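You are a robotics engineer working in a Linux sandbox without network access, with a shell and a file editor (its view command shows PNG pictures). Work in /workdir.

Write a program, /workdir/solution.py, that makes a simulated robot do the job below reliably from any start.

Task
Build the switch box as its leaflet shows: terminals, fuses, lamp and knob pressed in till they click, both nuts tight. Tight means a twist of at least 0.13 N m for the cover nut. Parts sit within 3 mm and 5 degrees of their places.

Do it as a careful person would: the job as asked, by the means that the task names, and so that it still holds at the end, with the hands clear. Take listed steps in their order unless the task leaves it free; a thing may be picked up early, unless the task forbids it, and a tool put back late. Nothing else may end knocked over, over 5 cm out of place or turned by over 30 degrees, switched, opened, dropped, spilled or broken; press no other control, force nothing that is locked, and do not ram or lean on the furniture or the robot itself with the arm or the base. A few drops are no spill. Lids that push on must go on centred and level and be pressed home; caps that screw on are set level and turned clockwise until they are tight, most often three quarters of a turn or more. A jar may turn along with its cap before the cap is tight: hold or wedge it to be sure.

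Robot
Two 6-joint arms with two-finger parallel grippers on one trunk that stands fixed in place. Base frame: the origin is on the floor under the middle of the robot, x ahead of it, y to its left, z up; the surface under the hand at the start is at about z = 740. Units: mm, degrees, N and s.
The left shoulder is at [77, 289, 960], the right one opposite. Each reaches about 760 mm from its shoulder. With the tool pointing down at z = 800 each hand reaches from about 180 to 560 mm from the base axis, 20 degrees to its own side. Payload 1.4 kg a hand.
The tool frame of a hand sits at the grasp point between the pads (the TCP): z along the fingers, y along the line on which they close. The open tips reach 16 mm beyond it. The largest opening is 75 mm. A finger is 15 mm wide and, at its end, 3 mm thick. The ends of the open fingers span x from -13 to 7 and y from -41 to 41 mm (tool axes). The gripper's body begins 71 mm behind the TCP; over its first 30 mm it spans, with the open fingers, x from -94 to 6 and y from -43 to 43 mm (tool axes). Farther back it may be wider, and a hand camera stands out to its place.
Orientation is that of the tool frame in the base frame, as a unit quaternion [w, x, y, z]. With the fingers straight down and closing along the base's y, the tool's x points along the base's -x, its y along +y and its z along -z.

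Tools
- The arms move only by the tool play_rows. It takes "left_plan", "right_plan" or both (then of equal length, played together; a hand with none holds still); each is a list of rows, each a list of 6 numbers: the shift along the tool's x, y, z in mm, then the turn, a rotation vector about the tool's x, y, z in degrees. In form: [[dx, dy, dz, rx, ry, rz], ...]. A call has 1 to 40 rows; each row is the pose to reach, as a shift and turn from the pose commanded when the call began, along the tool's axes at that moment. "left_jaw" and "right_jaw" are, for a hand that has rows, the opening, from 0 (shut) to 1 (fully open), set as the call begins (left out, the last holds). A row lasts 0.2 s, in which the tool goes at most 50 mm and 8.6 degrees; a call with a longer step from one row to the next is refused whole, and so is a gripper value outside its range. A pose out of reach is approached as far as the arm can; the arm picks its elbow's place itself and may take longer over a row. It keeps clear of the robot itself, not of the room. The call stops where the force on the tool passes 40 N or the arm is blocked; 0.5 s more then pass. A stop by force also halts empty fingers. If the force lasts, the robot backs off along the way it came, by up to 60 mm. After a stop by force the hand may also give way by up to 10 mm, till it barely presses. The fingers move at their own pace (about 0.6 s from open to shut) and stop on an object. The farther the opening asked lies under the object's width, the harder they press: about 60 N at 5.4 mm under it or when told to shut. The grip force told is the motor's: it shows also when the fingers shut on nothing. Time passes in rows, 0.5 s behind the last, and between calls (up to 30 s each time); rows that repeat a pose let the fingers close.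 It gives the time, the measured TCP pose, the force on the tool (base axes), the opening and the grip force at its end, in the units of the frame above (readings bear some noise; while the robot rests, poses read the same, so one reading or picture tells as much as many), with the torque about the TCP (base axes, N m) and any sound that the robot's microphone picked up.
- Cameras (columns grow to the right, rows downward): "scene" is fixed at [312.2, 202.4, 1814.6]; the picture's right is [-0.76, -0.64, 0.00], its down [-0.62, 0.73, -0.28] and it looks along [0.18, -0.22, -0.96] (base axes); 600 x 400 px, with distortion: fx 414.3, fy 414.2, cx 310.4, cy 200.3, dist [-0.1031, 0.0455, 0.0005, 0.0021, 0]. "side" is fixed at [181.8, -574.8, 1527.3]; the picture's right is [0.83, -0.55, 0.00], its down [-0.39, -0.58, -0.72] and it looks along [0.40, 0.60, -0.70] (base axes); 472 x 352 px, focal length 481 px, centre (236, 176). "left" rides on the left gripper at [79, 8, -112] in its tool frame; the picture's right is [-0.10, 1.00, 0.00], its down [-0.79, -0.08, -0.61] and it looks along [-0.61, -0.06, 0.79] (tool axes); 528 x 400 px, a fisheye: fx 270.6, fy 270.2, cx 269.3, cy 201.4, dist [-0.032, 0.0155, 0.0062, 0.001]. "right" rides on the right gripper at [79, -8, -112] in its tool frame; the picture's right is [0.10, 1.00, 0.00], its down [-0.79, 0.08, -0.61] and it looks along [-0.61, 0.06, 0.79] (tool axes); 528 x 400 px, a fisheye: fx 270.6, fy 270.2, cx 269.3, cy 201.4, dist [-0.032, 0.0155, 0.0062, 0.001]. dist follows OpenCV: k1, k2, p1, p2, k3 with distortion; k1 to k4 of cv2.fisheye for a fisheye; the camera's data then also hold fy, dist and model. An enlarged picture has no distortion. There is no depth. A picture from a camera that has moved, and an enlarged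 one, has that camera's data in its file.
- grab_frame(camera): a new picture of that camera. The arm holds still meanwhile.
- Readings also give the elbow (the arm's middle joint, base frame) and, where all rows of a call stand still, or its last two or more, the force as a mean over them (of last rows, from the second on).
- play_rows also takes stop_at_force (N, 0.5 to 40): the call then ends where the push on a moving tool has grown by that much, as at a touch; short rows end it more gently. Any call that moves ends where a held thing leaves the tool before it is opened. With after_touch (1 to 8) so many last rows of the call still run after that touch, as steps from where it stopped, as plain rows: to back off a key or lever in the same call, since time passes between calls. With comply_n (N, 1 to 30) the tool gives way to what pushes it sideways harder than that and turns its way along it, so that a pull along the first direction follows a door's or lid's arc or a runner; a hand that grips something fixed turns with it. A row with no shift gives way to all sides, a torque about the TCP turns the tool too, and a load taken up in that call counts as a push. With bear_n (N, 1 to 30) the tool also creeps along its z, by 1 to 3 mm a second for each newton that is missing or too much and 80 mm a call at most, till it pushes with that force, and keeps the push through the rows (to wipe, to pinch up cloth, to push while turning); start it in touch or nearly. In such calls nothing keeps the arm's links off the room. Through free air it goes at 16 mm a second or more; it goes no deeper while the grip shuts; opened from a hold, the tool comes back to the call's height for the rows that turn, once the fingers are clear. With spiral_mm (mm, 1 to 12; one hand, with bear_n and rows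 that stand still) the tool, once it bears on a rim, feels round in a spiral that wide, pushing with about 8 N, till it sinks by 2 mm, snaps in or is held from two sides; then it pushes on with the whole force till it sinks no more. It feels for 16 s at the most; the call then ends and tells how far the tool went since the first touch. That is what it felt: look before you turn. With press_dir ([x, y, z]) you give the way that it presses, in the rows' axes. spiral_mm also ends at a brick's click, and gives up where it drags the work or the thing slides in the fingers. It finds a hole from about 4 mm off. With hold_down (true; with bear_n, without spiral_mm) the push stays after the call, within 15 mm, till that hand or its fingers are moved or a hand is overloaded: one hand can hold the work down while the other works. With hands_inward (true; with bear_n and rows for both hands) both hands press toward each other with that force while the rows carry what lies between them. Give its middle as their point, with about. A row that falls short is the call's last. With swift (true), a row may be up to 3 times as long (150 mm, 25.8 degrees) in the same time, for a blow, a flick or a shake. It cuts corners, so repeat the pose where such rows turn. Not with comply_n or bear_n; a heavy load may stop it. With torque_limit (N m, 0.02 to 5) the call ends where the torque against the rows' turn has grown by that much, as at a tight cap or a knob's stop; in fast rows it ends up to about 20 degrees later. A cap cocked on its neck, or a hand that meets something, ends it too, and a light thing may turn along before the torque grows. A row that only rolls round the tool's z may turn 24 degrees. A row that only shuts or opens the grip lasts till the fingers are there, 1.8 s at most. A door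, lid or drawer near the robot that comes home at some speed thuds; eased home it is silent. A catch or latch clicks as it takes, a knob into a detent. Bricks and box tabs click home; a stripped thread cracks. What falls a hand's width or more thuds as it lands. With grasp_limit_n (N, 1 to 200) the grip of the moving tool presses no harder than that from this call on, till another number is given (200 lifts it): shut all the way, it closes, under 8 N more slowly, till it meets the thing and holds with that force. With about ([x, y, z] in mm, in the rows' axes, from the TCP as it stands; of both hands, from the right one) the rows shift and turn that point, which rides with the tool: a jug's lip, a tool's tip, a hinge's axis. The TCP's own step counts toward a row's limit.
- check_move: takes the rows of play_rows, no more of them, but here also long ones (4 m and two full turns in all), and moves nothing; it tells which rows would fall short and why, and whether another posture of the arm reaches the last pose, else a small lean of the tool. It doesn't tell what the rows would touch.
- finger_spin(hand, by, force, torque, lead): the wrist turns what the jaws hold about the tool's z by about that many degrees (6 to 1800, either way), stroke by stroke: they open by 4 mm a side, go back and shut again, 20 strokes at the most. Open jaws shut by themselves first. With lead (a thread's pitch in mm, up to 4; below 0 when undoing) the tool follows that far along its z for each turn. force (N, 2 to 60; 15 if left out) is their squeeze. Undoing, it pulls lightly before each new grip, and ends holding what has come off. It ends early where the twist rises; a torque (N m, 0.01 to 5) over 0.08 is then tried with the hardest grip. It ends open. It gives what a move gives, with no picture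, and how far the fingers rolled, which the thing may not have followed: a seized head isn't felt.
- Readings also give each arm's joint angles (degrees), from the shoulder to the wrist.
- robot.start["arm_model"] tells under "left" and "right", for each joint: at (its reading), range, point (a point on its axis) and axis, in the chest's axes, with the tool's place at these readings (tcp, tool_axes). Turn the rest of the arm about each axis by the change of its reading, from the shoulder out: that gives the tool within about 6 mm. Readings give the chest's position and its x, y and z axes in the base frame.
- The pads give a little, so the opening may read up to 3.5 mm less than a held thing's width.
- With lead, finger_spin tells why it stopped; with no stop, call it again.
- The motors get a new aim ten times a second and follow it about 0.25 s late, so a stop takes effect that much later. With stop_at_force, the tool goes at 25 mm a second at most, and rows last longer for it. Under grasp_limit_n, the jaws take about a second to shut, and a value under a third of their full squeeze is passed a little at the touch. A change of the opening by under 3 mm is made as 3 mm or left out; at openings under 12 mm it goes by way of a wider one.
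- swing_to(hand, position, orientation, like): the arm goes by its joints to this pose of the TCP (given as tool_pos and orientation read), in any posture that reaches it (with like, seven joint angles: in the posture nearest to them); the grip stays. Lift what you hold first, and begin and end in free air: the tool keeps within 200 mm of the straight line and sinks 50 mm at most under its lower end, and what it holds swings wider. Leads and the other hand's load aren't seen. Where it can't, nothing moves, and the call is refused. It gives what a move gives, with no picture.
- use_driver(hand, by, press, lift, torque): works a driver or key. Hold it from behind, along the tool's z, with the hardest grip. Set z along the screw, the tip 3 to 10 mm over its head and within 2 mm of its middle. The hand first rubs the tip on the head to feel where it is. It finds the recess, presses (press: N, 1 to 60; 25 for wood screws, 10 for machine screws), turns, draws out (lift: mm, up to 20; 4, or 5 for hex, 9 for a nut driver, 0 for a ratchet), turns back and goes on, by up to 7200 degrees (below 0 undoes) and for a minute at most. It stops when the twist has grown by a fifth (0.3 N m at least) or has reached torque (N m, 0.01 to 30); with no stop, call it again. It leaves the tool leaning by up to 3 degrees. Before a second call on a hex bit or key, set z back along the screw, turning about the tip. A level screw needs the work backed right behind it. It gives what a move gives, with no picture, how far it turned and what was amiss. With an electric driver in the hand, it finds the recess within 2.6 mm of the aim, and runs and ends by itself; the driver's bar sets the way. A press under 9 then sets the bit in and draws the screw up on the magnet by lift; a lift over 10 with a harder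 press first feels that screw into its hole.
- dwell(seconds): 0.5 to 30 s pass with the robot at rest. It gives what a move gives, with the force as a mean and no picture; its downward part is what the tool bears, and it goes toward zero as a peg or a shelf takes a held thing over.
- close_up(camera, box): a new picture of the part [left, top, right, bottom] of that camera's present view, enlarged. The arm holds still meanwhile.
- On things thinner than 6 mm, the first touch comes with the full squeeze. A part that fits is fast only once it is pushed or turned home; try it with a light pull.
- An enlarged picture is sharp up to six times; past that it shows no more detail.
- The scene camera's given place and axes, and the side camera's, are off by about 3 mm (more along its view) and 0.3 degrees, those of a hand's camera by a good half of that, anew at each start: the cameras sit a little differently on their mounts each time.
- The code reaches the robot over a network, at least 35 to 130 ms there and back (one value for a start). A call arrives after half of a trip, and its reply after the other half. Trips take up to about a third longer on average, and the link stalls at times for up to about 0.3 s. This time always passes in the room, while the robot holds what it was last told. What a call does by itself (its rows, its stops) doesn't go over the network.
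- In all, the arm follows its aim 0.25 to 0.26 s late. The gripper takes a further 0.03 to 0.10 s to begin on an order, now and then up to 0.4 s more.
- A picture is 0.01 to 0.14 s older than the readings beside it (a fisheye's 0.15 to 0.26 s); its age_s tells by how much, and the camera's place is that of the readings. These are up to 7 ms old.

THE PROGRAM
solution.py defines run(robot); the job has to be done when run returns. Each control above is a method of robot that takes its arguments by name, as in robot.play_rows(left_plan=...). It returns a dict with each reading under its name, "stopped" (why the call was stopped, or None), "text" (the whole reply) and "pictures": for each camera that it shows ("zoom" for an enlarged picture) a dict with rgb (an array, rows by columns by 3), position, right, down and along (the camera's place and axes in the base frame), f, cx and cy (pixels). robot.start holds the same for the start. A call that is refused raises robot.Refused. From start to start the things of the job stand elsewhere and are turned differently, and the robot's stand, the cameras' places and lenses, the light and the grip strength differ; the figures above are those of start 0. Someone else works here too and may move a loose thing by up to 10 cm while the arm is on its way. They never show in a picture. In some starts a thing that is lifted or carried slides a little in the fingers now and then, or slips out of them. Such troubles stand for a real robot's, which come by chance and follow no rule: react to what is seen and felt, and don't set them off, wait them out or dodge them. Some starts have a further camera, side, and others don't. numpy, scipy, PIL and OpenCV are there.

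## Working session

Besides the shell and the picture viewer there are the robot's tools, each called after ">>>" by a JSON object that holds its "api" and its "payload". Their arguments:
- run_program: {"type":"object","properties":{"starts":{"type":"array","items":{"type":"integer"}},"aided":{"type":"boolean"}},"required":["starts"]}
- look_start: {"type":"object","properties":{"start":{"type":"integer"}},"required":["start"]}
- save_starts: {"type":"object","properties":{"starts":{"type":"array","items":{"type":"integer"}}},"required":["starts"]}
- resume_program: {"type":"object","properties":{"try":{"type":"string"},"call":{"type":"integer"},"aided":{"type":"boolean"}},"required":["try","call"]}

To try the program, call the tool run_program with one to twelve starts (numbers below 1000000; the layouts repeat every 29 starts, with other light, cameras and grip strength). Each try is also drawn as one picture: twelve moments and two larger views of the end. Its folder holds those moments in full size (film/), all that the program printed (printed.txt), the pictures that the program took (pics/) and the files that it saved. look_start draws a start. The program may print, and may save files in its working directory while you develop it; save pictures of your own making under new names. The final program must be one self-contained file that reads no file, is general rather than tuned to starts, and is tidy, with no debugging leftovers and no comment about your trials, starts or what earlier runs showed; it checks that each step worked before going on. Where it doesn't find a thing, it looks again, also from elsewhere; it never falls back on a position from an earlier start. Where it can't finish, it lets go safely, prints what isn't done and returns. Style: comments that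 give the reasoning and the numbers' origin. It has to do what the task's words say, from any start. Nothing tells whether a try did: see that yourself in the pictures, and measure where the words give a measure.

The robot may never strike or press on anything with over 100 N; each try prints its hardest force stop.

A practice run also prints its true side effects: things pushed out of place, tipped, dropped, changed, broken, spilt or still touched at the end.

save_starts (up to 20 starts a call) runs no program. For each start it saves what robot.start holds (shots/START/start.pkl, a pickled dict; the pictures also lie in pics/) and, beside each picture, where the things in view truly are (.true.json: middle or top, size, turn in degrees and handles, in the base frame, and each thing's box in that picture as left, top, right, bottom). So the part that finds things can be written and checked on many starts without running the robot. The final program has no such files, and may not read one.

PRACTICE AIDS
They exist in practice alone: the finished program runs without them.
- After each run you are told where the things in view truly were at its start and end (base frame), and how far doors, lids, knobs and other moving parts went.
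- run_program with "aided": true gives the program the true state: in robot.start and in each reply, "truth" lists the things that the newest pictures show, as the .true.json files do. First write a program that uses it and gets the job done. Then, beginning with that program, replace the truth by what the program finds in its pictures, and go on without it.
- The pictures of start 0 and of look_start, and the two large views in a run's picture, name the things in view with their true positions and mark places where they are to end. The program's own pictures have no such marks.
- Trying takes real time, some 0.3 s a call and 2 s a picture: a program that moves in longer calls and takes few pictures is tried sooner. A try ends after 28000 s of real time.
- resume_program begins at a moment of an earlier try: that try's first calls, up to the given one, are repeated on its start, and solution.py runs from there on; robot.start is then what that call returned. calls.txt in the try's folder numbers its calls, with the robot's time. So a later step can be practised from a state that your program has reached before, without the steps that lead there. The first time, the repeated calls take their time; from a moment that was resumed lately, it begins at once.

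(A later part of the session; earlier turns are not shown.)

```bash
cd /workdir && cp exp/dev.py solution.py && cat solution.py && wc -l lib/*.py && cat build.py
```

```text
import sys;sys.path.insert(0,'/workdir/lib')
import job,hands,tracing,numpy as np
from tracing import *
RESUME=None      # (run folder, call)
NUTS=True
HIDE=True
def truth(name):
    t=S['robot'].truth
    if not t: return ''
    t=t if isinstance(t,list) else t['things']
    return [(x['centre'],x['foot_top_z'],x['yaw'],x['tilt']) for x in t if x['name'] in (name,'switch box') and x['centre'][2]>768 and abs(x['centre'][0]-520)<70]
insp=hands.Hand.inspect
def inspect(self,part,seat,move):
    h=insp(self,part,seat,move);trace('   truth',truth(part.name));return h
hands.Hand.inspect=inspect
if not NUTS:
    fin=job.Job.finish
    def finish(self,seat,move,fast):
        if seat.fastening!='thread': return fin(self,seat,move,fast)
        self.use(move.arm).inspect(move.part,seat,move);move.part.done=True;return True
    job.Job.finish=finish
if HIDE:
    seek=job.Job.seek
    def hidden(self):
        job.Job.seek=seek;old=[p.T for p in self.bench.parts]
        for p in self.bench.parts:
            if p is not self.bench.cover: p.T=None
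        seek(self)
        for p,T in zip(self.bench.parts,old): trace('HAND-FOUND',p.name,None if p.T is None else p.T[:3,3],T[:3,3]);p.T=T
    job.Job.seek=hidden
def run(robot):
    if not RESUME: return job.run(Counting(robot))
    j=restore(robot,*RESUME);j.troubles=job.Mishap,job.Blocked,robot.Refused
    n=sum(p.done for p in j.bench.parts);j.steps=j.steps[len(j.steps)-12+n:];j.prepare=lambda:None
    job.Job,J=(lambda robot:j),job.Job
    tracing.checkpoint0=tracing.checkpoint
    def ck(o,tag):
        job.Job=J;p=o.__dict__.pop('prepare',None);tracing.checkpoint(o,tag)
    job.checkpoint=ck
    job.run(S['robot'])
   252 lib/arm.py
    46 lib/devtools.py
   199 lib/finding.py
   165 lib/geometry.py
   494 lib/hands.py
   198 lib/job.py
   216 lib/models.py
   135 lib/shapes.py
   343 lib/things.py
    55 lib/tracing.py
   215 lib/vision.py
  2318 total
"""Joins lib/*.py into one file. `build.py` writes the final solution.py; `build.py FILE` writes it there."""
import re,sys
HEAD=open('/workdir/lib/head.txt').read()
out=[]
for m in 'geometry shapes models vision arm things finding hands job'.split():
    L=open(f'/workdir/lib/{m}.py').read().split('\n')
    L=[l for l in L if not re.match(r'\s*(trace\(|checkpoint\(|from tracing|from \w+ import \*|move\.costs)',l)]
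    out.append('\n'.join(L).strip('\n'))
s=HEAD+'\n\n\n'.join(out)+'\n'
s=re.sub(r'( +)move = (Move\(.*\))\n +return move\n',r'\1return \2\n',s)
compile(s,'solution','exec')
assert 'trace' not in s and 'devtools' not in s
open(sys.argv[1] if len(sys.argv)>1 else '/workdir/solution.py','w').write(s);print(len(s.split('\n')),'lines')
```

```bash
cd /workdir && cat lib/geometry.py lib/arm.py
```

```text
import functools
import heapq
import itertools

import cv2
import numpy as np
from scipy.spatial import ConvexHull, cKDTree
from scipy.spatial.transform import Rotation
from tracing import trace, checkpoint

# ----------------------------------------------------------------------------------------------------
# Geometry. Poses are 4 x 4 matrices, lengths are in mm and angles in degrees.
# ----------------------------------------------------------------------------------------------------

X, Y, Z = np.eye(3)


def rot(vector):
    """The rotation matrix of a rotation vector."""
    return cv2.Rodrigues(np.radians(np.asarray(vector, float)))[0]


def rvec(R):
    return Rotation.from_matrix(R[:3, :3]).as_rotvec(degrees=True)


def frame(R=np.eye(3), p=(0, 0, 0)):
    T = np.eye(4)
    T[:3, :3], T[:3, 3] = R, p
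    return T


def shift(p):
    return frame(p=p)


def turn(vector, about=(0, 0, 0)):
    R = rot(vector)
    return frame(R, about - R @ about)


def inv(T):
    return frame(T[:3, :3].T, -T[:3, :3].T @ T[:3, 3])


def apply(T, points):
    return np.asarray(points, float) @ T[:3, :3].T + T[:3, 3]


def twist(v):
    """A pose from a shift and a rotation vector."""
    return frame(rot(v[3:]), v[:3])


def untwist(T):
    return np.r_[T[:3, 3], rvec(T)]


def norm(v):
    return np.linalg.norm(v, axis=-1)


def unit(v):
    v = np.asarray(v, float)
    return v / np.maximum(norm(v), 1e-9)[..., None]


def angle(a, b):
    return np.degrees(np.arccos(np.clip(unit(a) @ unit(b), -1, 1)))


def between(A, B, share):
    return frame(A[:3, :3] @ rot(share * rvec(inv(A) @ B)), A[:3, 3] + share * (B - A)[:3, 3])


def rectangle(x0, x1, y0, y1, cut=0.0):
    """The outline of a rectangle, its corners cut off by `cut`."""
    if not cut:
        return [(x0, y0), (x1, y0), (x1, y1), (x0, y1)]
    return [(x0 + cut, y0), (x1 - cut, y0), (x1, y0 + cut), (x1, y1 - cut),
            (x1 - cut, y1), (x0 + cut, y1), (x0, y1 - cut), (x0, y0 + cut)]


# ----------------------------------------------------------------------------------------------------
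# Kinematics, with the link lengths of robot.start["arm_model"]. The joints are taken as azimuth,
# shoulder, elbow, wrist pitch, wrist yaw and roll, with the same signs for both arms.
# ----------------------------------------------------------------------------------------------------

SIDE = {'left': 1, 'right': -1}
BASE = {hand: np.array([60.0, 300.0 * side, 960.0]) for hand, side in SIDE.items()}
SHOULDER_OUT, UPPER_ARM, FOREARM, WRIST = 20.0, 264.0, np.array([245.0, 0.0, 60.0]), 74.0
TCP = np.array([44.0, 0.0, 166.3])             # from the wrist's middle, in the tool's axes
DOWN = np.diag([-1.0, 1.0, -1.0])              # the tool's axes with the fingers straight down
# The arm model's ranges, cut to the room ahead. The arm is straight at an elbow of 14 and stops following at 24.
JOINT_LOW = np.array([-100, -60, 24, -88, -88, -118.0])
JOINT_HIGH = np.array([100, 110, 165, 88, 88, 118.0])


def chain(hand, q):
    """The tool's pose, and a point on each joint's axis with that axis."""
    R = rot(Z * q[0])
    points, axes = [BASE[hand]], [Z]
    for link, bend in ((X * SHOULDER_OUT, q[1]), (Z * UPPER_ARM, q[2] - 90), (FOREARM, q[3] - 90)):
        points.append(points[-1] + R @ link)
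        axes.append(R[:, 1])
        R = R @ rot(Y * bend)
    points += [points[-1] - R[:, 2] * WRIST] * 2
    axes.append(R[:, 0])
    R = R @ rot(X * q[4])
    axes.append(R[:, 2])
    R = R @ rot(Z * q[5]) @ DOWN
    return frame(R, points[-1] + R @ TCP), np.array(points), np.array(axes)


def fk(hand, q):
    return chain(hand, q)[0]


def jacobian(hand, q, point=(0, 0, 0)):
    """Shift of a point of the tool and turn of the tool, in the base's axes, for a degree of each joint."""
    T, points, axes = chain(hand, q)
    return np.vstack([np.radians(np.cross(axes, apply(T, point) - points)).T, axes.T])


def ik(hand, T):
    """The joints for one tool pose or an array of them. Out of reach, the elbow comes out straight."""
    R = T[..., :3, :3]
    wrist = T[..., :3, 3] - R @ TCP - BASE[hand]
    azimuth = np.arctan2(wrist[..., 1], wrist[..., 0])
    c, s = np.cos(azimuth)[..., None], np.sin(azimuth)[..., None]
    R = R @ DOWN
    out, across = c * R[..., 0, :] + s * R[..., 1, :], c * R[..., 1, :] - s * R[..., 0, :]
    pitch = np.arctan2(out[..., 2], R[..., 2, 2])
    x = norm(wrist[..., :2]) - SHOULDER_OUT + WRIST * np.sin(pitch)
    z = wrist[..., 2] + WRIST * np.cos(pitch)
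    fore = norm(FOREARM)
    bend = np.arccos(np.clip((x * x + z * z - UPPER_ARM ** 2 - fore ** 2) / (2 * UPPER_ARM * fore), -1, 1))
    shoulder = np.arctan2(x, z) - np.arctan2(fore * np.sin(bend), UPPER_ARM + fore * np.cos(bend))
    elbow = bend + np.arctan2(FOREARM[2], FOREARM[0])
    yaw, roll = np.arcsin(np.clip(-across[..., 2], -1, 1)), np.arctan2(across[..., 0], across[..., 1])
    return np.degrees(np.stack([azimuth, shoulder, elbow, np.pi + pitch - shoulder - elbow, yaw, roll], axis=-1))


def joint_room(q):
    """How far the nearest joint is from its limit. Near straight, the elbow's degrees are worth less."""
    return np.minimum((q - JOINT_LOW) * [1, 1, 0.3, 1, 1, 1], JOINT_HIGH - q).min(axis=-1)


def weight_torques(hand, q):
    """Rough torques (N m) of the links' weights on the joints; only their pattern matters."""
    T, points, axes = chain(hand, q)
    masses = np.array([0, 1.2, 1.0, 0.45, 0.4, 0.7])
    middles = np.vstack([(points[:5] + points[1:]) / 2, points[5] + T[:3, 2] * 75])
    return np.array([np.cross(masses[j:] @ (middles[j:] - points[j]), -Z * 9.81e-3) @ axes[j] for j in range(6)])


def adjoint(T):
    """Takes a twist in the frame T into the frame that T is given in."""
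    R = T[:3, :3]
    return np.block([[R, np.radians(np.cross(T[:3, 3], R.T)).T], [np.zeros((3, 3)), R]])


def spread_in(T, deviations):
    """The covariance, in a part's frame, of a twist with these deviations in the frame T (given in the part's)."""
    return adjoint(T) @ np.diag(np.square(deviations)) @ adjoint(T).T
from vision import *

# ----------------------------------------------------------------------------------------------------
# An arm: moving its soft, sticky joints, and knowing where its tool truly is
# ----------------------------------------------------------------------------------------------------

# These were measured on the arms. A sliding joint trails its aim by LEAD (rows: going down, going up),
# and by LAG seconds of its speed; a joint at rest starts only when the aim leads by KICK more, and it
# comes to rest within about SCATTER of where it should.
LEAD = np.array([[-0.33, -1.45, -0.85, -0.75, -0.68, -0.55], [0.3, 1.15, 0.6, 0.7, 0.65, 0.55]])
KICK = np.array([0.03, 0.35, 0.25, 0.15, 0.2, 0.15])
SCATTER = np.array([0.09, 0.2, 0.25, 0.18, 0.1, 0.1])
LAG = np.array([0, 0, 0, 0.13, 0.13, 0.1])
STIFFNESS = np.array([80, 78, 76, 10, 10, 10.0])        # N m a radian
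FLEX = 0.13                                             # mm that the tool seems to sink for each N it pushes
BACKLASH = 0.17                                         # play between a motor and its link, to each side
ROW_TIME, ROW_SHIFT, ROW_TURN, MOST_ROWS = 0.2, 48.0, 8.3, 40
FULL_OPENING = 75.0

# How the true tool may differ from the readings: the deviation of each unknown.
UNKNOWNS = {'offset': [3.0] * 6,                        # of the joints' zeros
            'sag': [0.01, 0.3, 0.3, 1, 1, 0.01],        # degrees for each N m of the links' weight
            'slack': [0.15, 0.1, 0.1, 0.1, 0.15, 0.15],
            'base': [4, 4, 3, 0.35, 0.35, 0.3],         # the arm's stand against the box as first seen
            'local': [0.6, 0.6, 0.6, 0.12, 0.12, 0.12],     # what is left over; it fades as the arm moves
            'mount': [1.8, 1.8, 2.2, 0.2, 0.2, 0.2]}    # of the camera on the gripper
OFFSET, SAG, SLACK, STAND, LOCAL, MOUNT = (slice(6 * i, 6 * i + 6) for i in range(6))
DEVIATION = np.concatenate(list(UNKNOWNS.values()))


class Blocked(Exception):
    """The robot stopped a move by itself."""


def read_pose(reply, hand):
    w, x, y, z = reply[hand + '_orientation']
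    return frame(Rotation.from_quat([x, y, z, w]).as_matrix(), reply[hand + '_tool_pos'])


class Arm:
    def __init__(self, robot, hand):
        self.robot, self.hand = robot, hand
        self.lens = robot.start['pictures'][hand]
        self.mount = inv(read_pose(robot.start, hand)) @ camera_frame(self.lens)
        self.lead = LEAD.copy()
        self.x, self.P = np.zeros(len(DEVIATION)), np.diag(DEVIATION ** 2)
        self.x[SLACK] = -BACKLASH * np.array([1, 0.6, 0.6, 0.5, 1, 0.8])
        self.q, self.slack, self.sounds, self.load = None, np.zeros(6), [], (0, None)
        self.take(robot.start)
        self.aim, self.aim_known = self.q.copy(), False

    # Readings

    def take(self, reply):
        """Takes in a reply's readings. The joints are read to 0.1 degrees; the tool's place is finer."""
        j, m = reply[self.hand + '_joint angles'], SIDE[self.hand]
        q = np.array([-m * j[0], j[1], j[3], j[4], m * (j[5] - 90), m * j[6]])
        J = jacobian(self.hand, q)[:3]
        q = q + J.T @ np.linalg.solve(J @ J.T + 9 * np.eye(3), reply[self.hand + '_tool_pos'] - fk(self.hand, q)[:3, 3])
        if self.q is not None:
            self.slack = np.clip(self.slack + (q - self.q) / BACKLASH, -1, 1)
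            kept = np.exp(-norm(jacobian(self.hand, q) @ (q - self.q) * [1, 1, 1, 4, 4, 4]) / 250)
            self.x[LOCAL] *= kept
            self.P[LOCAL] *= kept
            self.P[:, LOCAL] *= kept
            self.P[LOCAL, LOCAL] += np.diag((1 - kept ** 2) * DEVIATION[LOCAL] ** 2)
        self.q, self.reply = q, reply
        self.opening, self.squeeze = reply[self.hand + '_gripper_width'], reply[self.hand + '_gripper_force']
        self.force, self.torque = np.array(reply[self.hand + '_force']), np.array(reply[self.hand + '_wrist_torque'])
        self.sounds += [line for line in reply['text'].splitlines() if line.startswith('heard')]

    def errors(self, q, x):
        return x[OFFSET] + x[SAG] * weight_torques(self.hand, q) + x[SLACK] * self.slack

    def tool(self, q=None, x=None):
        """The true pose of the tool at the joint readings q."""
        q, x = self.q if q is None else q, self.x if x is None else x
        return self.stand(x) @ fk(self.hand, q + self.errors(q, x)) @ twist(x[LOCAL])

    def stand(self, x):
        return shift(x[STAND][:3]) @ turn(x[STAND][3:], BASE[self.hand])

    def camera(self, q=None, x=None):
        return self.tool(q, x) @ self.mount @ twist((self.x if x is None else x)[MOUNT])

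    def joints(self, T):
        """The joint readings at which the tool truly is at T. For an array of poses the sag is taken as now."""
        q = ik(self.hand, inv(self.stand(self.x)) @ T @ inv(twist(self.x[LOCAL])))
        return q - self.errors(q - self.errors(q, self.x) if q.ndim == 1 else self.q, self.x)

    # Seeing

    def look(self, points, margin=0):
        """An enlarged picture that shows these points, and spans at least `margin` pixels to each side."""
        box = zoom_box(self.lens, apply(inv(self.camera()), points), margin)
        picture = self.robot.close_up(camera=self.hand, box=box)['pictures']['zoom']
        return View(picture, self.camera(), [(gripper_shape(round(self.opening)), self.tool(), 1.5)])

    def learn(self, view, shape, T, on_hand=False, play=0.15):
        """Corrects the arm's errors by a shape whose pose is known, in the room or on the hand (a Kalman step).

        The shape may have so many mm of `play` on the level. Returns the pose that it is seen in, if it is."""
        def seen(x):
            return inv(self.mount @ twist(x[MOUNT]) if on_hand else self.camera(x=x)) @ T
        back, before = inv(seen(self.x)), self.x.copy()
        H = np.array([untwist(back @ seen(self.x + 0.01 * e)) / 0.01 for e in np.eye(len(self.x))]).T
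        spread = H @ self.P @ H.T + np.diag([play, play, 0.15, 0.06, 0.06, 0.4 * play]) ** 2
        prior = view.T @ seen(self.x)
        doubt = 2.5 * np.sqrt(np.diag(spread))
        reach, swivel = norm(doubt[:3]) * view.f / norm(seen(self.x)[:3, 3]), int(doubt[3:].max() / 2)
        starts = search(view, shape, prior, min(reach, 130), 2 * np.arange(-swivel, swivel + 1), 4) if reach > 12 else [prior]
        fit = max((Fit([view], shape, start, spread, prior=prior) for start in starts), key=lambda f: f.found)
        trace('learn', self.hand, len(starts), fit.count, fit.found, fit.strain, fit.change, view=view, items=[(shape, fit.T)])
        if fit.found < 0.45 or fit.count < 40 or fit.strain > 60:
            return None
        gain = self.P @ H.T @ np.linalg.inv(spread)
        for _ in range(3):
            self.x = before + gain @ (fit.change - untwist(back @ seen(self.x)) + H @ (self.x - before))
        self.P -= gain @ (spread - fit.spread) @ gain.T
        return self.camera() @ inv(view.T) @ fit.T

    # Moving

    def play(self, aims, opening=None, **options):
        """Plays a list of joint aims as rows, splitting steps that are too long for a row."""
        poses = [fk(self.hand, self.aim)]
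        for a, b in zip([self.aim, *aims], aims):
            step = untwist(inv(poses[-1]) @ fk(self.hand, b))
            n = int(1.05 * max(norm(step[:3]) / ROW_SHIFT, norm(step[3:]) / ROW_TURN) / (3 if 'swift' in options else 1)) + 1
            poses += [fk(self.hand, a + (b - a) * (i + 1) / n) for i in range(n)]
        if opening is not None:
            options[self.hand + '_jaw'] = float(np.clip(opening / FULL_OPENING, 0, 1))
        self.aim = np.array(aims[-1])
        while len(poses) > 1:
            # A call's rows turn by less than half a turn, so that their rotation vectors run on smoothly.
            rows = (untwist(inv(poses[0]) @ T) for T in poses[1:1 + MOST_ROWS])
            rows = [row.tolist() for row in itertools.takewhile(lambda row: norm(row[3:]) < 155, rows)]
            poses = poses[len(rows):]
            self.take(self.robot.play_rows(**{self.hand + '_plan': rows}, **options))
            trace('    play', self.hand[0], len(rows), self.q, self.aim - self.q, self.force, self.opening, self.reply['stopped'] or '')
            if self.reply['stopped']:
                self.aim, self.aim_known = self.q.copy(), False
                raise Blocked(self.reply['stopped'])

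    def swing(self, q):
        """A move by the robot's own planner, after which the aim is known exactly."""
        T = fk(self.hand, q)
        x, y, z, w = Rotation.from_matrix(T[:3, :3]).as_quat()
        self.take(self.robot.swing_to(hand=self.hand, position=T[:3, 3].tolist(), orientation=[w, x, y, z]))
        self.aim, self.aim_known = np.array(q), not self.reply['stopped']

    def bearing(self, q):
        """How far the joints' aims have to lead to bear the load in the hand."""
        weight, middle = self.load
        return self.loading(Z * weight, middle, q=q) if weight else np.zeros(6)

    def leading(self, path):
        """The aims that take the joints along a path (a point a row), with friction, lag and load allowed for."""
        lead = np.clip(self.aim - self.q - self.bearing(self.q), *self.lead)
        aims, last, sense = [], self.q, np.zeros(6)
        for q in path:
            moves = np.abs(q - last) > 0.08
            now = np.where(moves, np.sign(q - last), sense)
            lead = np.where(moves, np.where(q > last, *self.lead[::-1]), lead)
            aims.append(np.where(moves, q, last) + lead + moves * (q - last) * LAG / ROW_TIME
                        + (now != sense) * now * KICK / 2 + self.bearing(q))
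            last, sense = np.where(moves, q, last), now
        return aims

    def follow(self, path, opening=None, rests=3, **options):
        """Goes along a path of joint readings. Three rows of rest let the arm stand still in the next picture."""
        before, path = self.q, list(path) + [path[-1]] * rests
        self.play(self.leading(path), opening, **options)
        # A joint that has slid some way shows its friction.
        lead, slid = self.aim - self.q - self.bearing(self.q), self.q - before
        for k, sense in enumerate((-1, 1)):
            shows = (sense * slid > 2) & (np.abs(lead - self.lead[k]) < 0.6) & (rests == 3)
            self.lead[k] += 0.12 * shows * (lead - self.lead[k])
        trace('  lead', np.where(np.abs(slid) > 2, lead, np.nan), self.load[0])

    def line(self, T, speed=40.0):
        """The path that takes the tool straight to T, at `speed` mm a second and slower toward its end."""
        here = self.tool()
        step = untwist(inv(here) @ T)
        n = int(max(norm(step[:3]), 5 * norm(step[3:])) / speed / ROW_TIME * 1.3) + 1
        return [self.joints(between(here, T, np.sin(np.pi / 2 * (i + 1) / n))) for i in range(n)]

    def go(self, T, speed=40.0, opening=None, rests=3):
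        self.follow(self.line(T, speed), opening, rests)

    def miss(self, T, point=(0, 0, 0)):
        """What is missing till the tool is at T: the shift of a point of it and the turn, in the base's axes."""
        here = self.tool()
        return np.r_[apply(T, point) - apply(here, point), rvec(T @ inv(here))]

    def settle(self, T, point=(0, 0, 0), within=(0.7, 2.0, 1.2, 1.2), tries=5):
        """Trims the tool's pose till a point of it is `within` T: sideways, in height, in lean and in turn.

        A joint lands only roughly where it is sent, so each trim moves just those joints that gain by it.
        The sideways miss is taken as it will be once the shoulder has made up for the miss in height.
        Returns the miss that is left, in multiples of `within`."""
        for attempt in range(tries + 1):
            J = jacobian(self.hand, self.q, point)
            measure = np.eye(6)
            measure[:2, 2] = -J[:2, 1] / J[2, 1]
            measure /= np.array(within)[[0, 0, 1, 2, 2, 3], None]
            miss = measure @ self.miss(T, point)
            trace('  settle', attempt, miss)
            worst = max(norm(miss[:2]), abs(miss[2]), norm(miss[3:5]), abs(miss[5]))
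            if worst < 1 + 0.08 * attempt or attempt == tries:
                return worst
            best = (np.inf, None)
            for used in np.array(list(itertools.product((0, 1), repeat=6))[1:]):
                A = measure @ J * used
                step = np.linalg.solve(A.T @ A + 0.15 * np.eye(6), A.T @ miss)
                left = norm(miss - A @ step) ** 2 + ((A * SCATTER) ** 2).sum()
                best = min(best, (left, step), key=lambda option: option[0])
            step = best[1]
            aim = self.slack_aim() + step + np.sign(step) * self.friction()
            self.play([aim + np.sign(step) * KICK, aim, aim])

    def slack_aim(self):
        """The aim at which no joint strains against its friction, so that none creeps."""
        return self.q + self.lead.mean(axis=0) + self.bearing(self.q)

    def friction(self):
        return np.ptp(self.lead, axis=0) / 2

    def raised(self, T, point, height):
        """The pose from which the shoulder alone lowers a point of the tool by `height` to where it is at T."""
        q = self.joints(T)
        return self.tool(q + np.eye(6)[1] * height / jacobian(self.hand, q, point)[2, 1])

    def lowering(self, height, point):
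        """Aims that lower a point of the tool by the shoulder alone: the other joints stick, and add no error."""
        step = -height / jacobian(self.hand, self.q, point)[2, 1]
        return [self.slack_aim() + np.eye(6)[1] * (self.friction() + share * step) for share in (0.5, 0.8, 1, 1, 1)]

    def loading(self, force, point=(0, 0, 0), torque=(0, 0, 0), q=None):
        """How far the joints' aims have to lead for the tool to push with `force` at a point and to twist."""
        J = jacobian(self.hand, self.q if q is None else q, point)
        return np.degrees((np.degrees(J[:3]).T @ force / 1000 + J[3:].T @ torque) / STIFFNESS)

    def pressing(self, T, point, force):
        """The aim at which the tool, being at T, pushes down through one of its points with `force`."""
        return self.slack_aim() + self.joints(T) - self.q + self.loading(-Z * force, point) + np.eye(6)[1] * self.friction()

    def ramp(self, aim, rows):
        self.play([*np.linspace(self.aim, aim, rows + 1)[1:], aim])

    def jaws(self, opening, **options):
        self.play([self.aim], opening, **options)
```

```bash
cd /workdir && cat lib/things.py
```

```text
from arm import *

# ----------------------------------------------------------------------------------------------------
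# The parts and the bench
# ----------------------------------------------------------------------------------------------------

UPRIGHT, ON_SIDE, ON_END, UPSIDE_DOWN = (turn(v) for v in (0 * X, 90 * X, 90 * Y, 180 * X))
BOARD_TOP = 752.0       # the table's height, as the task gives it, and the board's thickness


class Kind:
    """A kind of part: its shape, the ways it lies, those it may be laid down in, and how it can be gripped.

    A grip is the line on which the fingers close, the point between them and the part's width there. The first
    `seating` grips leave the fingers room at the part's seat."""

    def __init__(self, name, shape, lies, rests, grips, seating, likeness, weight=0.0):
        self.name, self.shape, self.weight = name, shape, weight
        self.lies, self.rests = ([shift(-Z * apply(T, shape.corners)[:, 2].min()) @ T for T in ways]
                                 for ways in (lies, rests))
        self.twins = np.array([turn(Z * 360 * k / likeness) for k in range(likeness)])     # turns that don't show
        self.round = likeness > 2
        self.radius = norm(shape.corners).max()
        self.foot, self.crown = shape.low[2] * Z, np.r_[grips[0][1][:2], shape.high[2]]
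        grasps = []
        for (k, (line, point, width)), lean, depth in itertools.product(enumerate(grips), range(0, 360, 5), (1.5, 4, 7, 10)):
            for closing in (line, -line) if line[2] or likeness == 1 else (line,):
                along = rot(line * lean) @ (X if line[2] else -Z)
                G = frame(np.c_[np.cross(closing, along), closing, along], point + (depth - TIP) * along)
                if shape.distance(apply(G, SKIN + SKIN_OPENING * width)).min() > 0:
                    grasps.append((G, width, depth, k < seating))
        self.grasps, self.widths, self.depths, self.seats_by = (np.array(v) for v in zip(*grasps))

    def up(self, T):
        """The direction of the part at T that would be straight up in the lie that it is nearest to."""
        ups = np.vstack([(T @ self.twins)[:, :3, :3] @ lie[2, :3] for lie in (UPRIGHT, *self.lies)])
        return ups[ups[:, 2].argmax()]

    def nearest_twin(self, T, like):
        """The pose that looks the same as T and is turned least from `like`."""
        if self.round:
            side = inv(T) @ like
            return T @ turn(Z * np.degrees(np.arctan2(side[1, 0] - side[0, 1], side[0, 0] + side[1, 1])))
        return min(T @ self.twins, key=lambda twin: norm(rvec(inv(like) @ twin)))


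EVERY_WAY = (ON_SIDE, UPRIGHT, UPSIDE_DOWN, ON_END)
TERMINAL = Kind('terminal', terminal_shape(), EVERY_WAY, (UPRIGHT, ON_SIDE),
                [(X, 3 * Z, 40), (X, 8 * Z, 40), (Y, 4 * Z, 14), (Z, 3 * Z, 22)], 2, 2)
FUSE = Kind('fuse', fuse_shape(), (ON_SIDE, UPSIDE_DOWN, ON_END), (ON_SIDE, ON_END),
            [(X, 5 * Z, 42), (Y, 6 * Z, 18), (Z, 5 * Z, 18)], 2, 2)
GROMMET = Kind('grommet', grommet_shape(), (UPRIGHT, ON_SIDE, UPSIDE_DOWN, ON_END), (UPRIGHT, ON_SIDE),
               [(Y, 4 * Z, 13), (X, 0 * Z, 28), (Z, 0 * Z, 25)], 1, 2)
NUT = Kind('nut', nut_shape(), (UPRIGHT, UPSIDE_DOWN, ON_SIDE), (UPRIGHT, UPSIDE_DOWN, ON_SIDE),
           [(X, 2.5 * Z, 21.4)], 1, 24)
KNOB = Kind('knob', knob_shape(), (UPRIGHT, UPSIDE_DOWN, ON_SIDE), (UPRIGHT, UPSIDE_DOWN, ON_SIDE),
            [(X, 0 * Z, 27.4)], 1, 24)
LAMP = Kind('lamp', lamp_shape(), (UPRIGHT, ON_SIDE), (UPRIGHT,), [(X, 10 * Z, 17.5)], 1, 24)
COVER = Kind('cover', cover_shape(), (UPRIGHT,), (), [(Y, np.array([10, 0, 15.0]), 60)], 1, 1, 2.1)


class Part:
    """A part and its pose (None while that is unknown). It is `seated` once it has entered its seat."""

    def __init__(self, name, kind, tone, T=None):
        self.name, self.kind, self.tone, self.T = name, kind, tone, T
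        self.seated = self.done = False


class Seat:
    """Where a part belongs, in the box's frame, and how it gets there.

    It is lined up `gap` mm over its first touch, which is `entry` mm over the seat, to `within` (see Arm.settle);
    it has least play along `tight`. It then slides freely down to `loose` mm over the seat, and is made fast by a
    'click', by its 'thread' or by a light 'push'."""

    def __init__(self, p, fastening, entry, loose, tight=(X, Y), within=(0.6, 2.5, 1.2, 1.2), gap=4.0):
        self.T, self.fastening, self.entry, self.loose = shift(p), fastening, entry, loose
        self.tight, self.within, self.gap = tight, within, gap


class Bench:
    """Where everything is. The box stands loose on the board, and is in `doubt` by some mm after a touch."""

    def __init__(self, parts, board=None, box=None):
        self.parts, self.board, self.box, self.doubt = parts, board, box, 0.3
        self.ghosts = []        # kinds and places of parts that were not there when a hand came for them
        self.cover = next(part for part in parts if part.kind is COVER)

    def at(self, x, y, z):
        return self.board @ shift((x, y, z))

    def landmark(self):
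        """The shape that tells best where the box is, and its pose."""
        return (COVER.shape, self.cover.T) if self.cover.seated else (BOX, self.box)

    def move_box(self, old, new):
        """Moves the box, with all that is in it, on the level as a landmark has moved."""
        change = shift((new - old)[:3, 3] * [1, 1, 0]) @ turn(Z * rvec(new @ inv(old))[2], old[:3, 3])
        self.box, self.doubt = change @ self.box, 0.3
        for part in self.parts:
            if part.seated:
                part.T = change @ part.T

    def solids(self, but=None):
        """The things that must not be touched and those that had better not be, as shapes with their poses."""
        fixed, loose = [(BOX, self.box), (FIXTURES, self.board)], [(SURROUNDINGS, self.board)]
        for part in self.parts:
            if part is not but and part.T is not None:
                (fixed if part.seated or part.kind is COVER else loose).append((part.kind.shape, part.T))
        return fixed, loose

    def floor(self, points, but=None):
        """The height of the fixed things under each point."""
        fixed = [(GROUND, self.board)] + self.solids(but)[0]
        return np.max([shape.top(apply(inv(T), points)) + T[2, 3] for shape, T in fixed], axis=0)

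    def clearance(self, points, but=None, doubt=0.0):
        """How far points, each in `doubt` by so many mm, keep from the ground, fixed things and loose ones."""
        doubt = doubt + np.zeros(len(points))
        gaps = []
        for group in ([(GROUND, self.board)], *self.solids(but)):
            gap = 25.0
            for shape, T in group:
                local = (points - T[:3, 3]) @ T[:3, :3]
                near = ((local > shape.low - gap) & (local < shape.high + gap)).all(axis=1)
                if near.any():
                    gap = min(gap, (shape.distance(local[near]) - doubt[near]).min())
            gaps.append(gap)
        return gaps

    def gripper_clearance(self, T, openings, but=None):
        """The same for the gripper at T. A degree's error in its lean puts its far ends in doubt."""
        points = np.vstack([apply(T, SKIN + SKIN_OPENING * opening) for opening in openings])
        low = points[:, 2] < self.box[2, 3] + 110
        return self.clearance(points[low], but, np.tile(0.017 * norm(SKIN - TIP * Z), len(openings))[low])

    def free_spots(self, part, count=12):
        """Places on the board with room to lay a part down, well apart; roomy ones near the robot come first."""
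        ring = np.array([(0, 0, 10), *[rot(Z * a) @ (r, 0, 10) for a in range(0, 360, 30) for r in (12, 25)]])
        grid = np.array(list(itertools.product(range(-130, 120, 20), range(-290, 291, 20), [0])))
        points = apply(self.board, (grid[:, None] + ring).reshape(-1, 3))
        room = np.full(len(points), 40.0)
        for shape, T in sum(self.solids(part), []):
            local = apply(inv(T), points)
            near = ((local > shape.low - 40) & (local < shape.high + 40)).all(axis=1)
            room[near] = np.minimum(room[near], shape.distance(local[near]))
        room = room.reshape(len(grid), -1).min(axis=1)
        worth, spots = np.where(room > 10, 100 + room - 0.15 * grid[:, 0], 0), []
        while len(spots) < count and worth.max() > 0:
            spots.append(grid[worth.argmax()])
            worth[norm(grid - spots[-1]) < 65] = 0
        return [self.at(*spot) for spot in spots]

    def stands(self, kind):
        """The poses in which the board's fixtures hold this kind of part."""
        if kind is FUSE:
            return [self.at(x, y, NEST_TOP + 4) for x, y in NESTS]
        return [self.at(*LAMP_RING, 16)] if kind is LAMP else []

    def free_nests(self, part):
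        nests = self.stands(FUSE) if part.kind is FUSE else []
        return [T for T in nests if self.clearance(apply(T, FUSE.shape.skin), part)[2] > 5]


# ----------------------------------------------------------------------------------------------------
# Planning: which hand takes a part how, and where it is laid down to be taken anew
# ----------------------------------------------------------------------------------------------------

LIFT = 55.0             # takes a part's foot from the box's floor over its rim
PICK_ROOM, RELEASE_ROOM = (14.0, 7.0), (14.0, 9.0, 5.0)     # how much wider than a part the fingers come, and leave
# The pads square a part that they take a little askew, which helps with one that is hard to get at.
SKEWS = np.array([turn(10 * tilt) @ turn(yaw * Z) for tilt in (0 * X, X, -X, Y, -Y) for yaw in (0, 14, -14, 28, -28)])


class Move:
    """A part that `lies` somewhere is taken so that it comes to be at `start`, and is put at `end`.

    The tool is at `grasp` in the part's frame, and its fingers come `room` mm wider than the part."""

    def __init__(self, arm, part, index, lies, start, end, room, last):
        self.arm, self.part, self.index, self.room, self.last = arm, part, index, room, last
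        self.lies, self.start, self.end = lies, start, end
        self.grasp, self.width = part.kind.grasps[index], part.kind.widths[index]
        self.nested = part.kind is FUSE and end[2, 2] > 0.9 and not last


def shortfall(value, enough, least):
    """A cost that grows from 0 where a value is `enough` to 1 at its `least`, and bars anything below."""
    return np.where(value < least, np.inf, np.clip((enough - value) / (enough - least), 0, 1) ** 2)


class Place:
    """A pose in which a part may lie, the `poses` in which it can be held there, and the `costs` of that."""

    def __init__(self, T, poses, costs, rooms, toll=np.inf):
        self.T, self.poses, self.costs, self.rooms, self.toll = T, poses, costs, rooms, toll
        self.checked = np.zeros(costs.shape[2], bool)       # the grasps whose collisions are in the costs


class Planner:
    """Finds the cheapest chain of moves that takes a part to its seat.

    A move costs 1, and more with little room for the joints or the gripper. Reach is worked out for every
    place and grasp at once; collisions, which take longer, only for the places that a best chain uses.
    A `bold` planner may take the part askew and push its neighbours aside a little."""

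    def __init__(self, bench, arms, part, bold):
        self.bench, self.arms, self.part, self.kind = bench, arms, part, part.kind
        self.bold, self.lows = bold, {}

    def place(self, T, floor, rooms, toll=np.inf, skews=SKEWS[:1]):
        """A place with its costs by arm, pose and grasp, as if nothing but a level floor were in the way."""
        kind = self.kind
        poses = ((shift(T[:3, 3]) @ skews @ frame(T[:3, :3]))[:, None] @ kind.twins).reshape(-1, 4, 4)
        tools = poses[:, None] @ kind.grasps
        key = (poses[:, 2] - [0, 0, 0, floor]).round(2).tobytes()
        if key not in self.lows:
            up = tools[..., 2, :3]
            self.lows[key] = (up @ SKIN_HULL.T).min(axis=-1) + tools[..., 2, 3] - floor - np.abs(up[..., 1]) * kind.widths / 2
        open_to = (self.lows[key] > 0) & (tools[..., 2, 2] < -0.35)
        costs = np.full((len(self.arms), *open_to.shape), np.inf, np.float32)
        for cost, arm in zip(costs, self.arms):
            room = np.minimum(*(joint_room(arm.joints(shift(Z * z) @ tools[open_to])) for z in (0, LIFT)))
            cost[open_to] = 0.8 * shortfall(room, 9, 1.5) + 0.1 * (1 + tools[open_to][:, 2, 2])
        askew = [(norm(rvec(skew)) / 22) ** 2 + 0.3 * (abs(skew[2, 2]) < 0.999) for skew in skews]
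        return Place(T, poses, costs + np.repeat(askew, len(kind.twins))[:, None].astype(np.float32), rooms, toll)

    def crowd_cost(self, place, pose, g):
        """The cost of the gripper's nearness to other things, with the best of the place's openings."""
        T, width, options = place.poses[pose] @ self.kind.grasps[g], self.kind.widths[g], []
        for k, room in enumerate(place.rooms):
            opening = min(width + room, FULL_OPENING)
            ground, fixed, loose = self.bench.gripper_clearance(T, [opening, width], self.part)
            own = self.kind.shape.distance(apply(inv(place.T) @ T, SKIN + SKIN_OPENING * opening)).min()
            options.append((0.3 * shortfall(ground, 3, 0.3) + shortfall(fixed, 5, 0.3) + shortfall(own, 2, 0.5) + 0.3 * k
                            + (15 * shortfall(loose, 4, -15) if self.bold else 1.5 * shortfall(loose, 4, -2)), room))
            if options[0][0] < 0.3:
                break
        return min(options)

    def add_crowding(self, place, wanted):
        """Adds the collisions' costs for each wanted grasp's most promising poses, and bars its others."""
        costs = place.costs
        for g in np.flatnonzero(wanted & ~place.checked & np.isfinite(costs).any(axis=(0, 1))):
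            best = np.full(len(self.arms), np.inf)
            for rank, pose in enumerate(np.argsort(costs[:, :, g].min(axis=0))):
                if rank < 30 and (costs[:, pose, g] < best - 0.03).any():
                    costs[:, pose, g] += self.crowd_cost(place, pose, g)[0]
                    best = np.minimum(best, costs[:, pose, g])
                else:
                    costs[:, pose, g] = np.inf
        place.checked |= wanted

    def stops(self):
        """The poses in which the part can be laid down on the way, each with a toll for how shaky it is."""
        yaws = [turn(Z * a) for a in range(0, 360, 30)]
        stops = [(T, 0.2) for T in self.bench.free_nests(self.part)]
        for spot, rest in itertools.product(self.bench.free_spots(self.part), self.kind.rests):
            level = abs(rest[2, 2]) > 0.9
            stops += [(spot @ yaw @ rest, 0.1 if rest[2, 3] < 15 else 0.6)
                      for yaw in (yaws if not level else yaws[:1] if self.kind.round else yaws[:6])]
        return stops

    def goal(self, seat):
        """The seat as a place. Upright fingers press best, and a nut needs long strokes."""
        kind, T = self.kind, self.bench.box @ seat.T
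        place = self.place(T, self.bench.box[2, 3], RELEASE_ROOM[-1:])
        place.costs += np.where(kind.seats_by, 0.5 * (1 + kind.grasps[:, 2, 2]), np.inf)
        if seat.fastening == 'thread':
            place.costs += [[shortfall(strokes(arm, T, kind.grasps)[1], 200, 60)] for arm in self.arms]
        return place

    def plan(self, seat, avoid):
        """The chain of moves to the seat, or None. Holds (arm, grasp) to `avoid` are those that have failed."""
        kind, top = self.kind, self.bench.box[2, 3]
        fees = np.tile(1 + 0.25 * shortfall(kind.depths, 9, 0), (len(self.arms), 1))
        for arm, g in avoid:
            fees[self.arms.index(arm)] += 0.6 * self.like(g) * (kind.widths == kind.widths[g])
        places = [self.place(self.part.T, top - BOARD, PICK_ROOM, skews=SKEWS if self.bold else SKEWS[:1]), self.goal(seat)]
        cost, chain = self.search(places, fees.ravel())
        if cost > 2.3:          # two moves cost at least that
            places += [self.place(T, top, PICK_ROOM[:1], toll) for T, toll in self.stops()]
            cost, chain = self.search(places, fees.ravel())
        return chain and [self.move(places[a], hold, places[b], b == 1) for a, hold, b in chain]

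    def like(self, g):
        """Which grasps come from about the same side as this one."""
        return norm(self.kind.grasps[:, :3, 2] - self.kind.grasps[g, :3, 2]) < 0.2

    def search(self, places, fees):
        """The cheapest chain whose collisions have all been looked into, and its cost."""
        table = np.array([place.costs.min(axis=1).ravel() for place in places])
        while True:
            cost, chain = self.cheapest(table, fees, np.array([place.toll for place in places]))
            used = [(p, hold % len(self.kind.grasps)) for a, hold, b in chain or () for p in (a, b)]
            if all(places[p].checked[g] for p, g in used):
                return cost, chain
            for p, g in used:
                if not places[p].checked[g]:
                    self.add_crowding(places[p], self.like(g))
                    table[p] = places[p].costs.min(axis=1).ravel()

    @staticmethod
    def cheapest(table, fees, tolls):
        """Links (place, hold, place) from place 0 to place 1, given each place's cost for each hold."""
        holds, stages, best = table[0] + fees, [], (np.inf, None)
        for length in range(1, 6):
            ends = holds + table[1]
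            if ends.min() < best[0]:
                chain, hold, place = [], ends.argmin(), 1
                for came_from, brought_by in reversed(stages):
                    chain.insert(0, (came_from[hold], hold, place))
                    place = came_from[hold]
                    hold = brought_by[place]
                best = ends.min(), [(0, hold, place)] + chain
            if best[0] < length + 1.1:
                break
            laid = table + holds.astype(np.float32)
            taken = table + (laid.min(axis=1) + tolls).astype(np.float32)[:, None]
            stages.append((taken.argmin(axis=0), laid.argmin(axis=1)))
            holds = taken.min(axis=0) + fees
        return best

    def move(self, source, hold, goal, last):
        side, g = divmod(hold, len(self.kind.grasps))
        start, end = (place.costs[side, :, g].argmin() for place in (source, goal))
        room = self.crowd_cost(source, start, g)[1]
        move = Move(self.arms[side], self.part, g, source.T, source.poses[start], goal.poses[end], room, last)
        move.costs = (source.costs[side, :, g].min(), goal.costs[side, :, g].min())
        return move


def strokes(arm, seat, grasps):
    """For each grasp of a nut on its stud, the longest clockwise stroke that the arm can follow: start, degrees."""
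    yaws = np.arange(180, -180, -6)
    T = (seat @ np.array([turn(Z * yaw) for yaw in yaws]))[:, None] @ grasps
    follows = joint_room(arm.joints(T)) > 5
    run, longest, last = np.zeros((3, len(grasps)))
    for k in range(2 * len(yaws)):
        run = (run + 1) * follows[k % len(yaws)]
        last, longest = np.where(run > longest, k, last), np.maximum(run, longest)
    return 180 - 6 * (last - longest + 1), 6 * (longest - 1)
```

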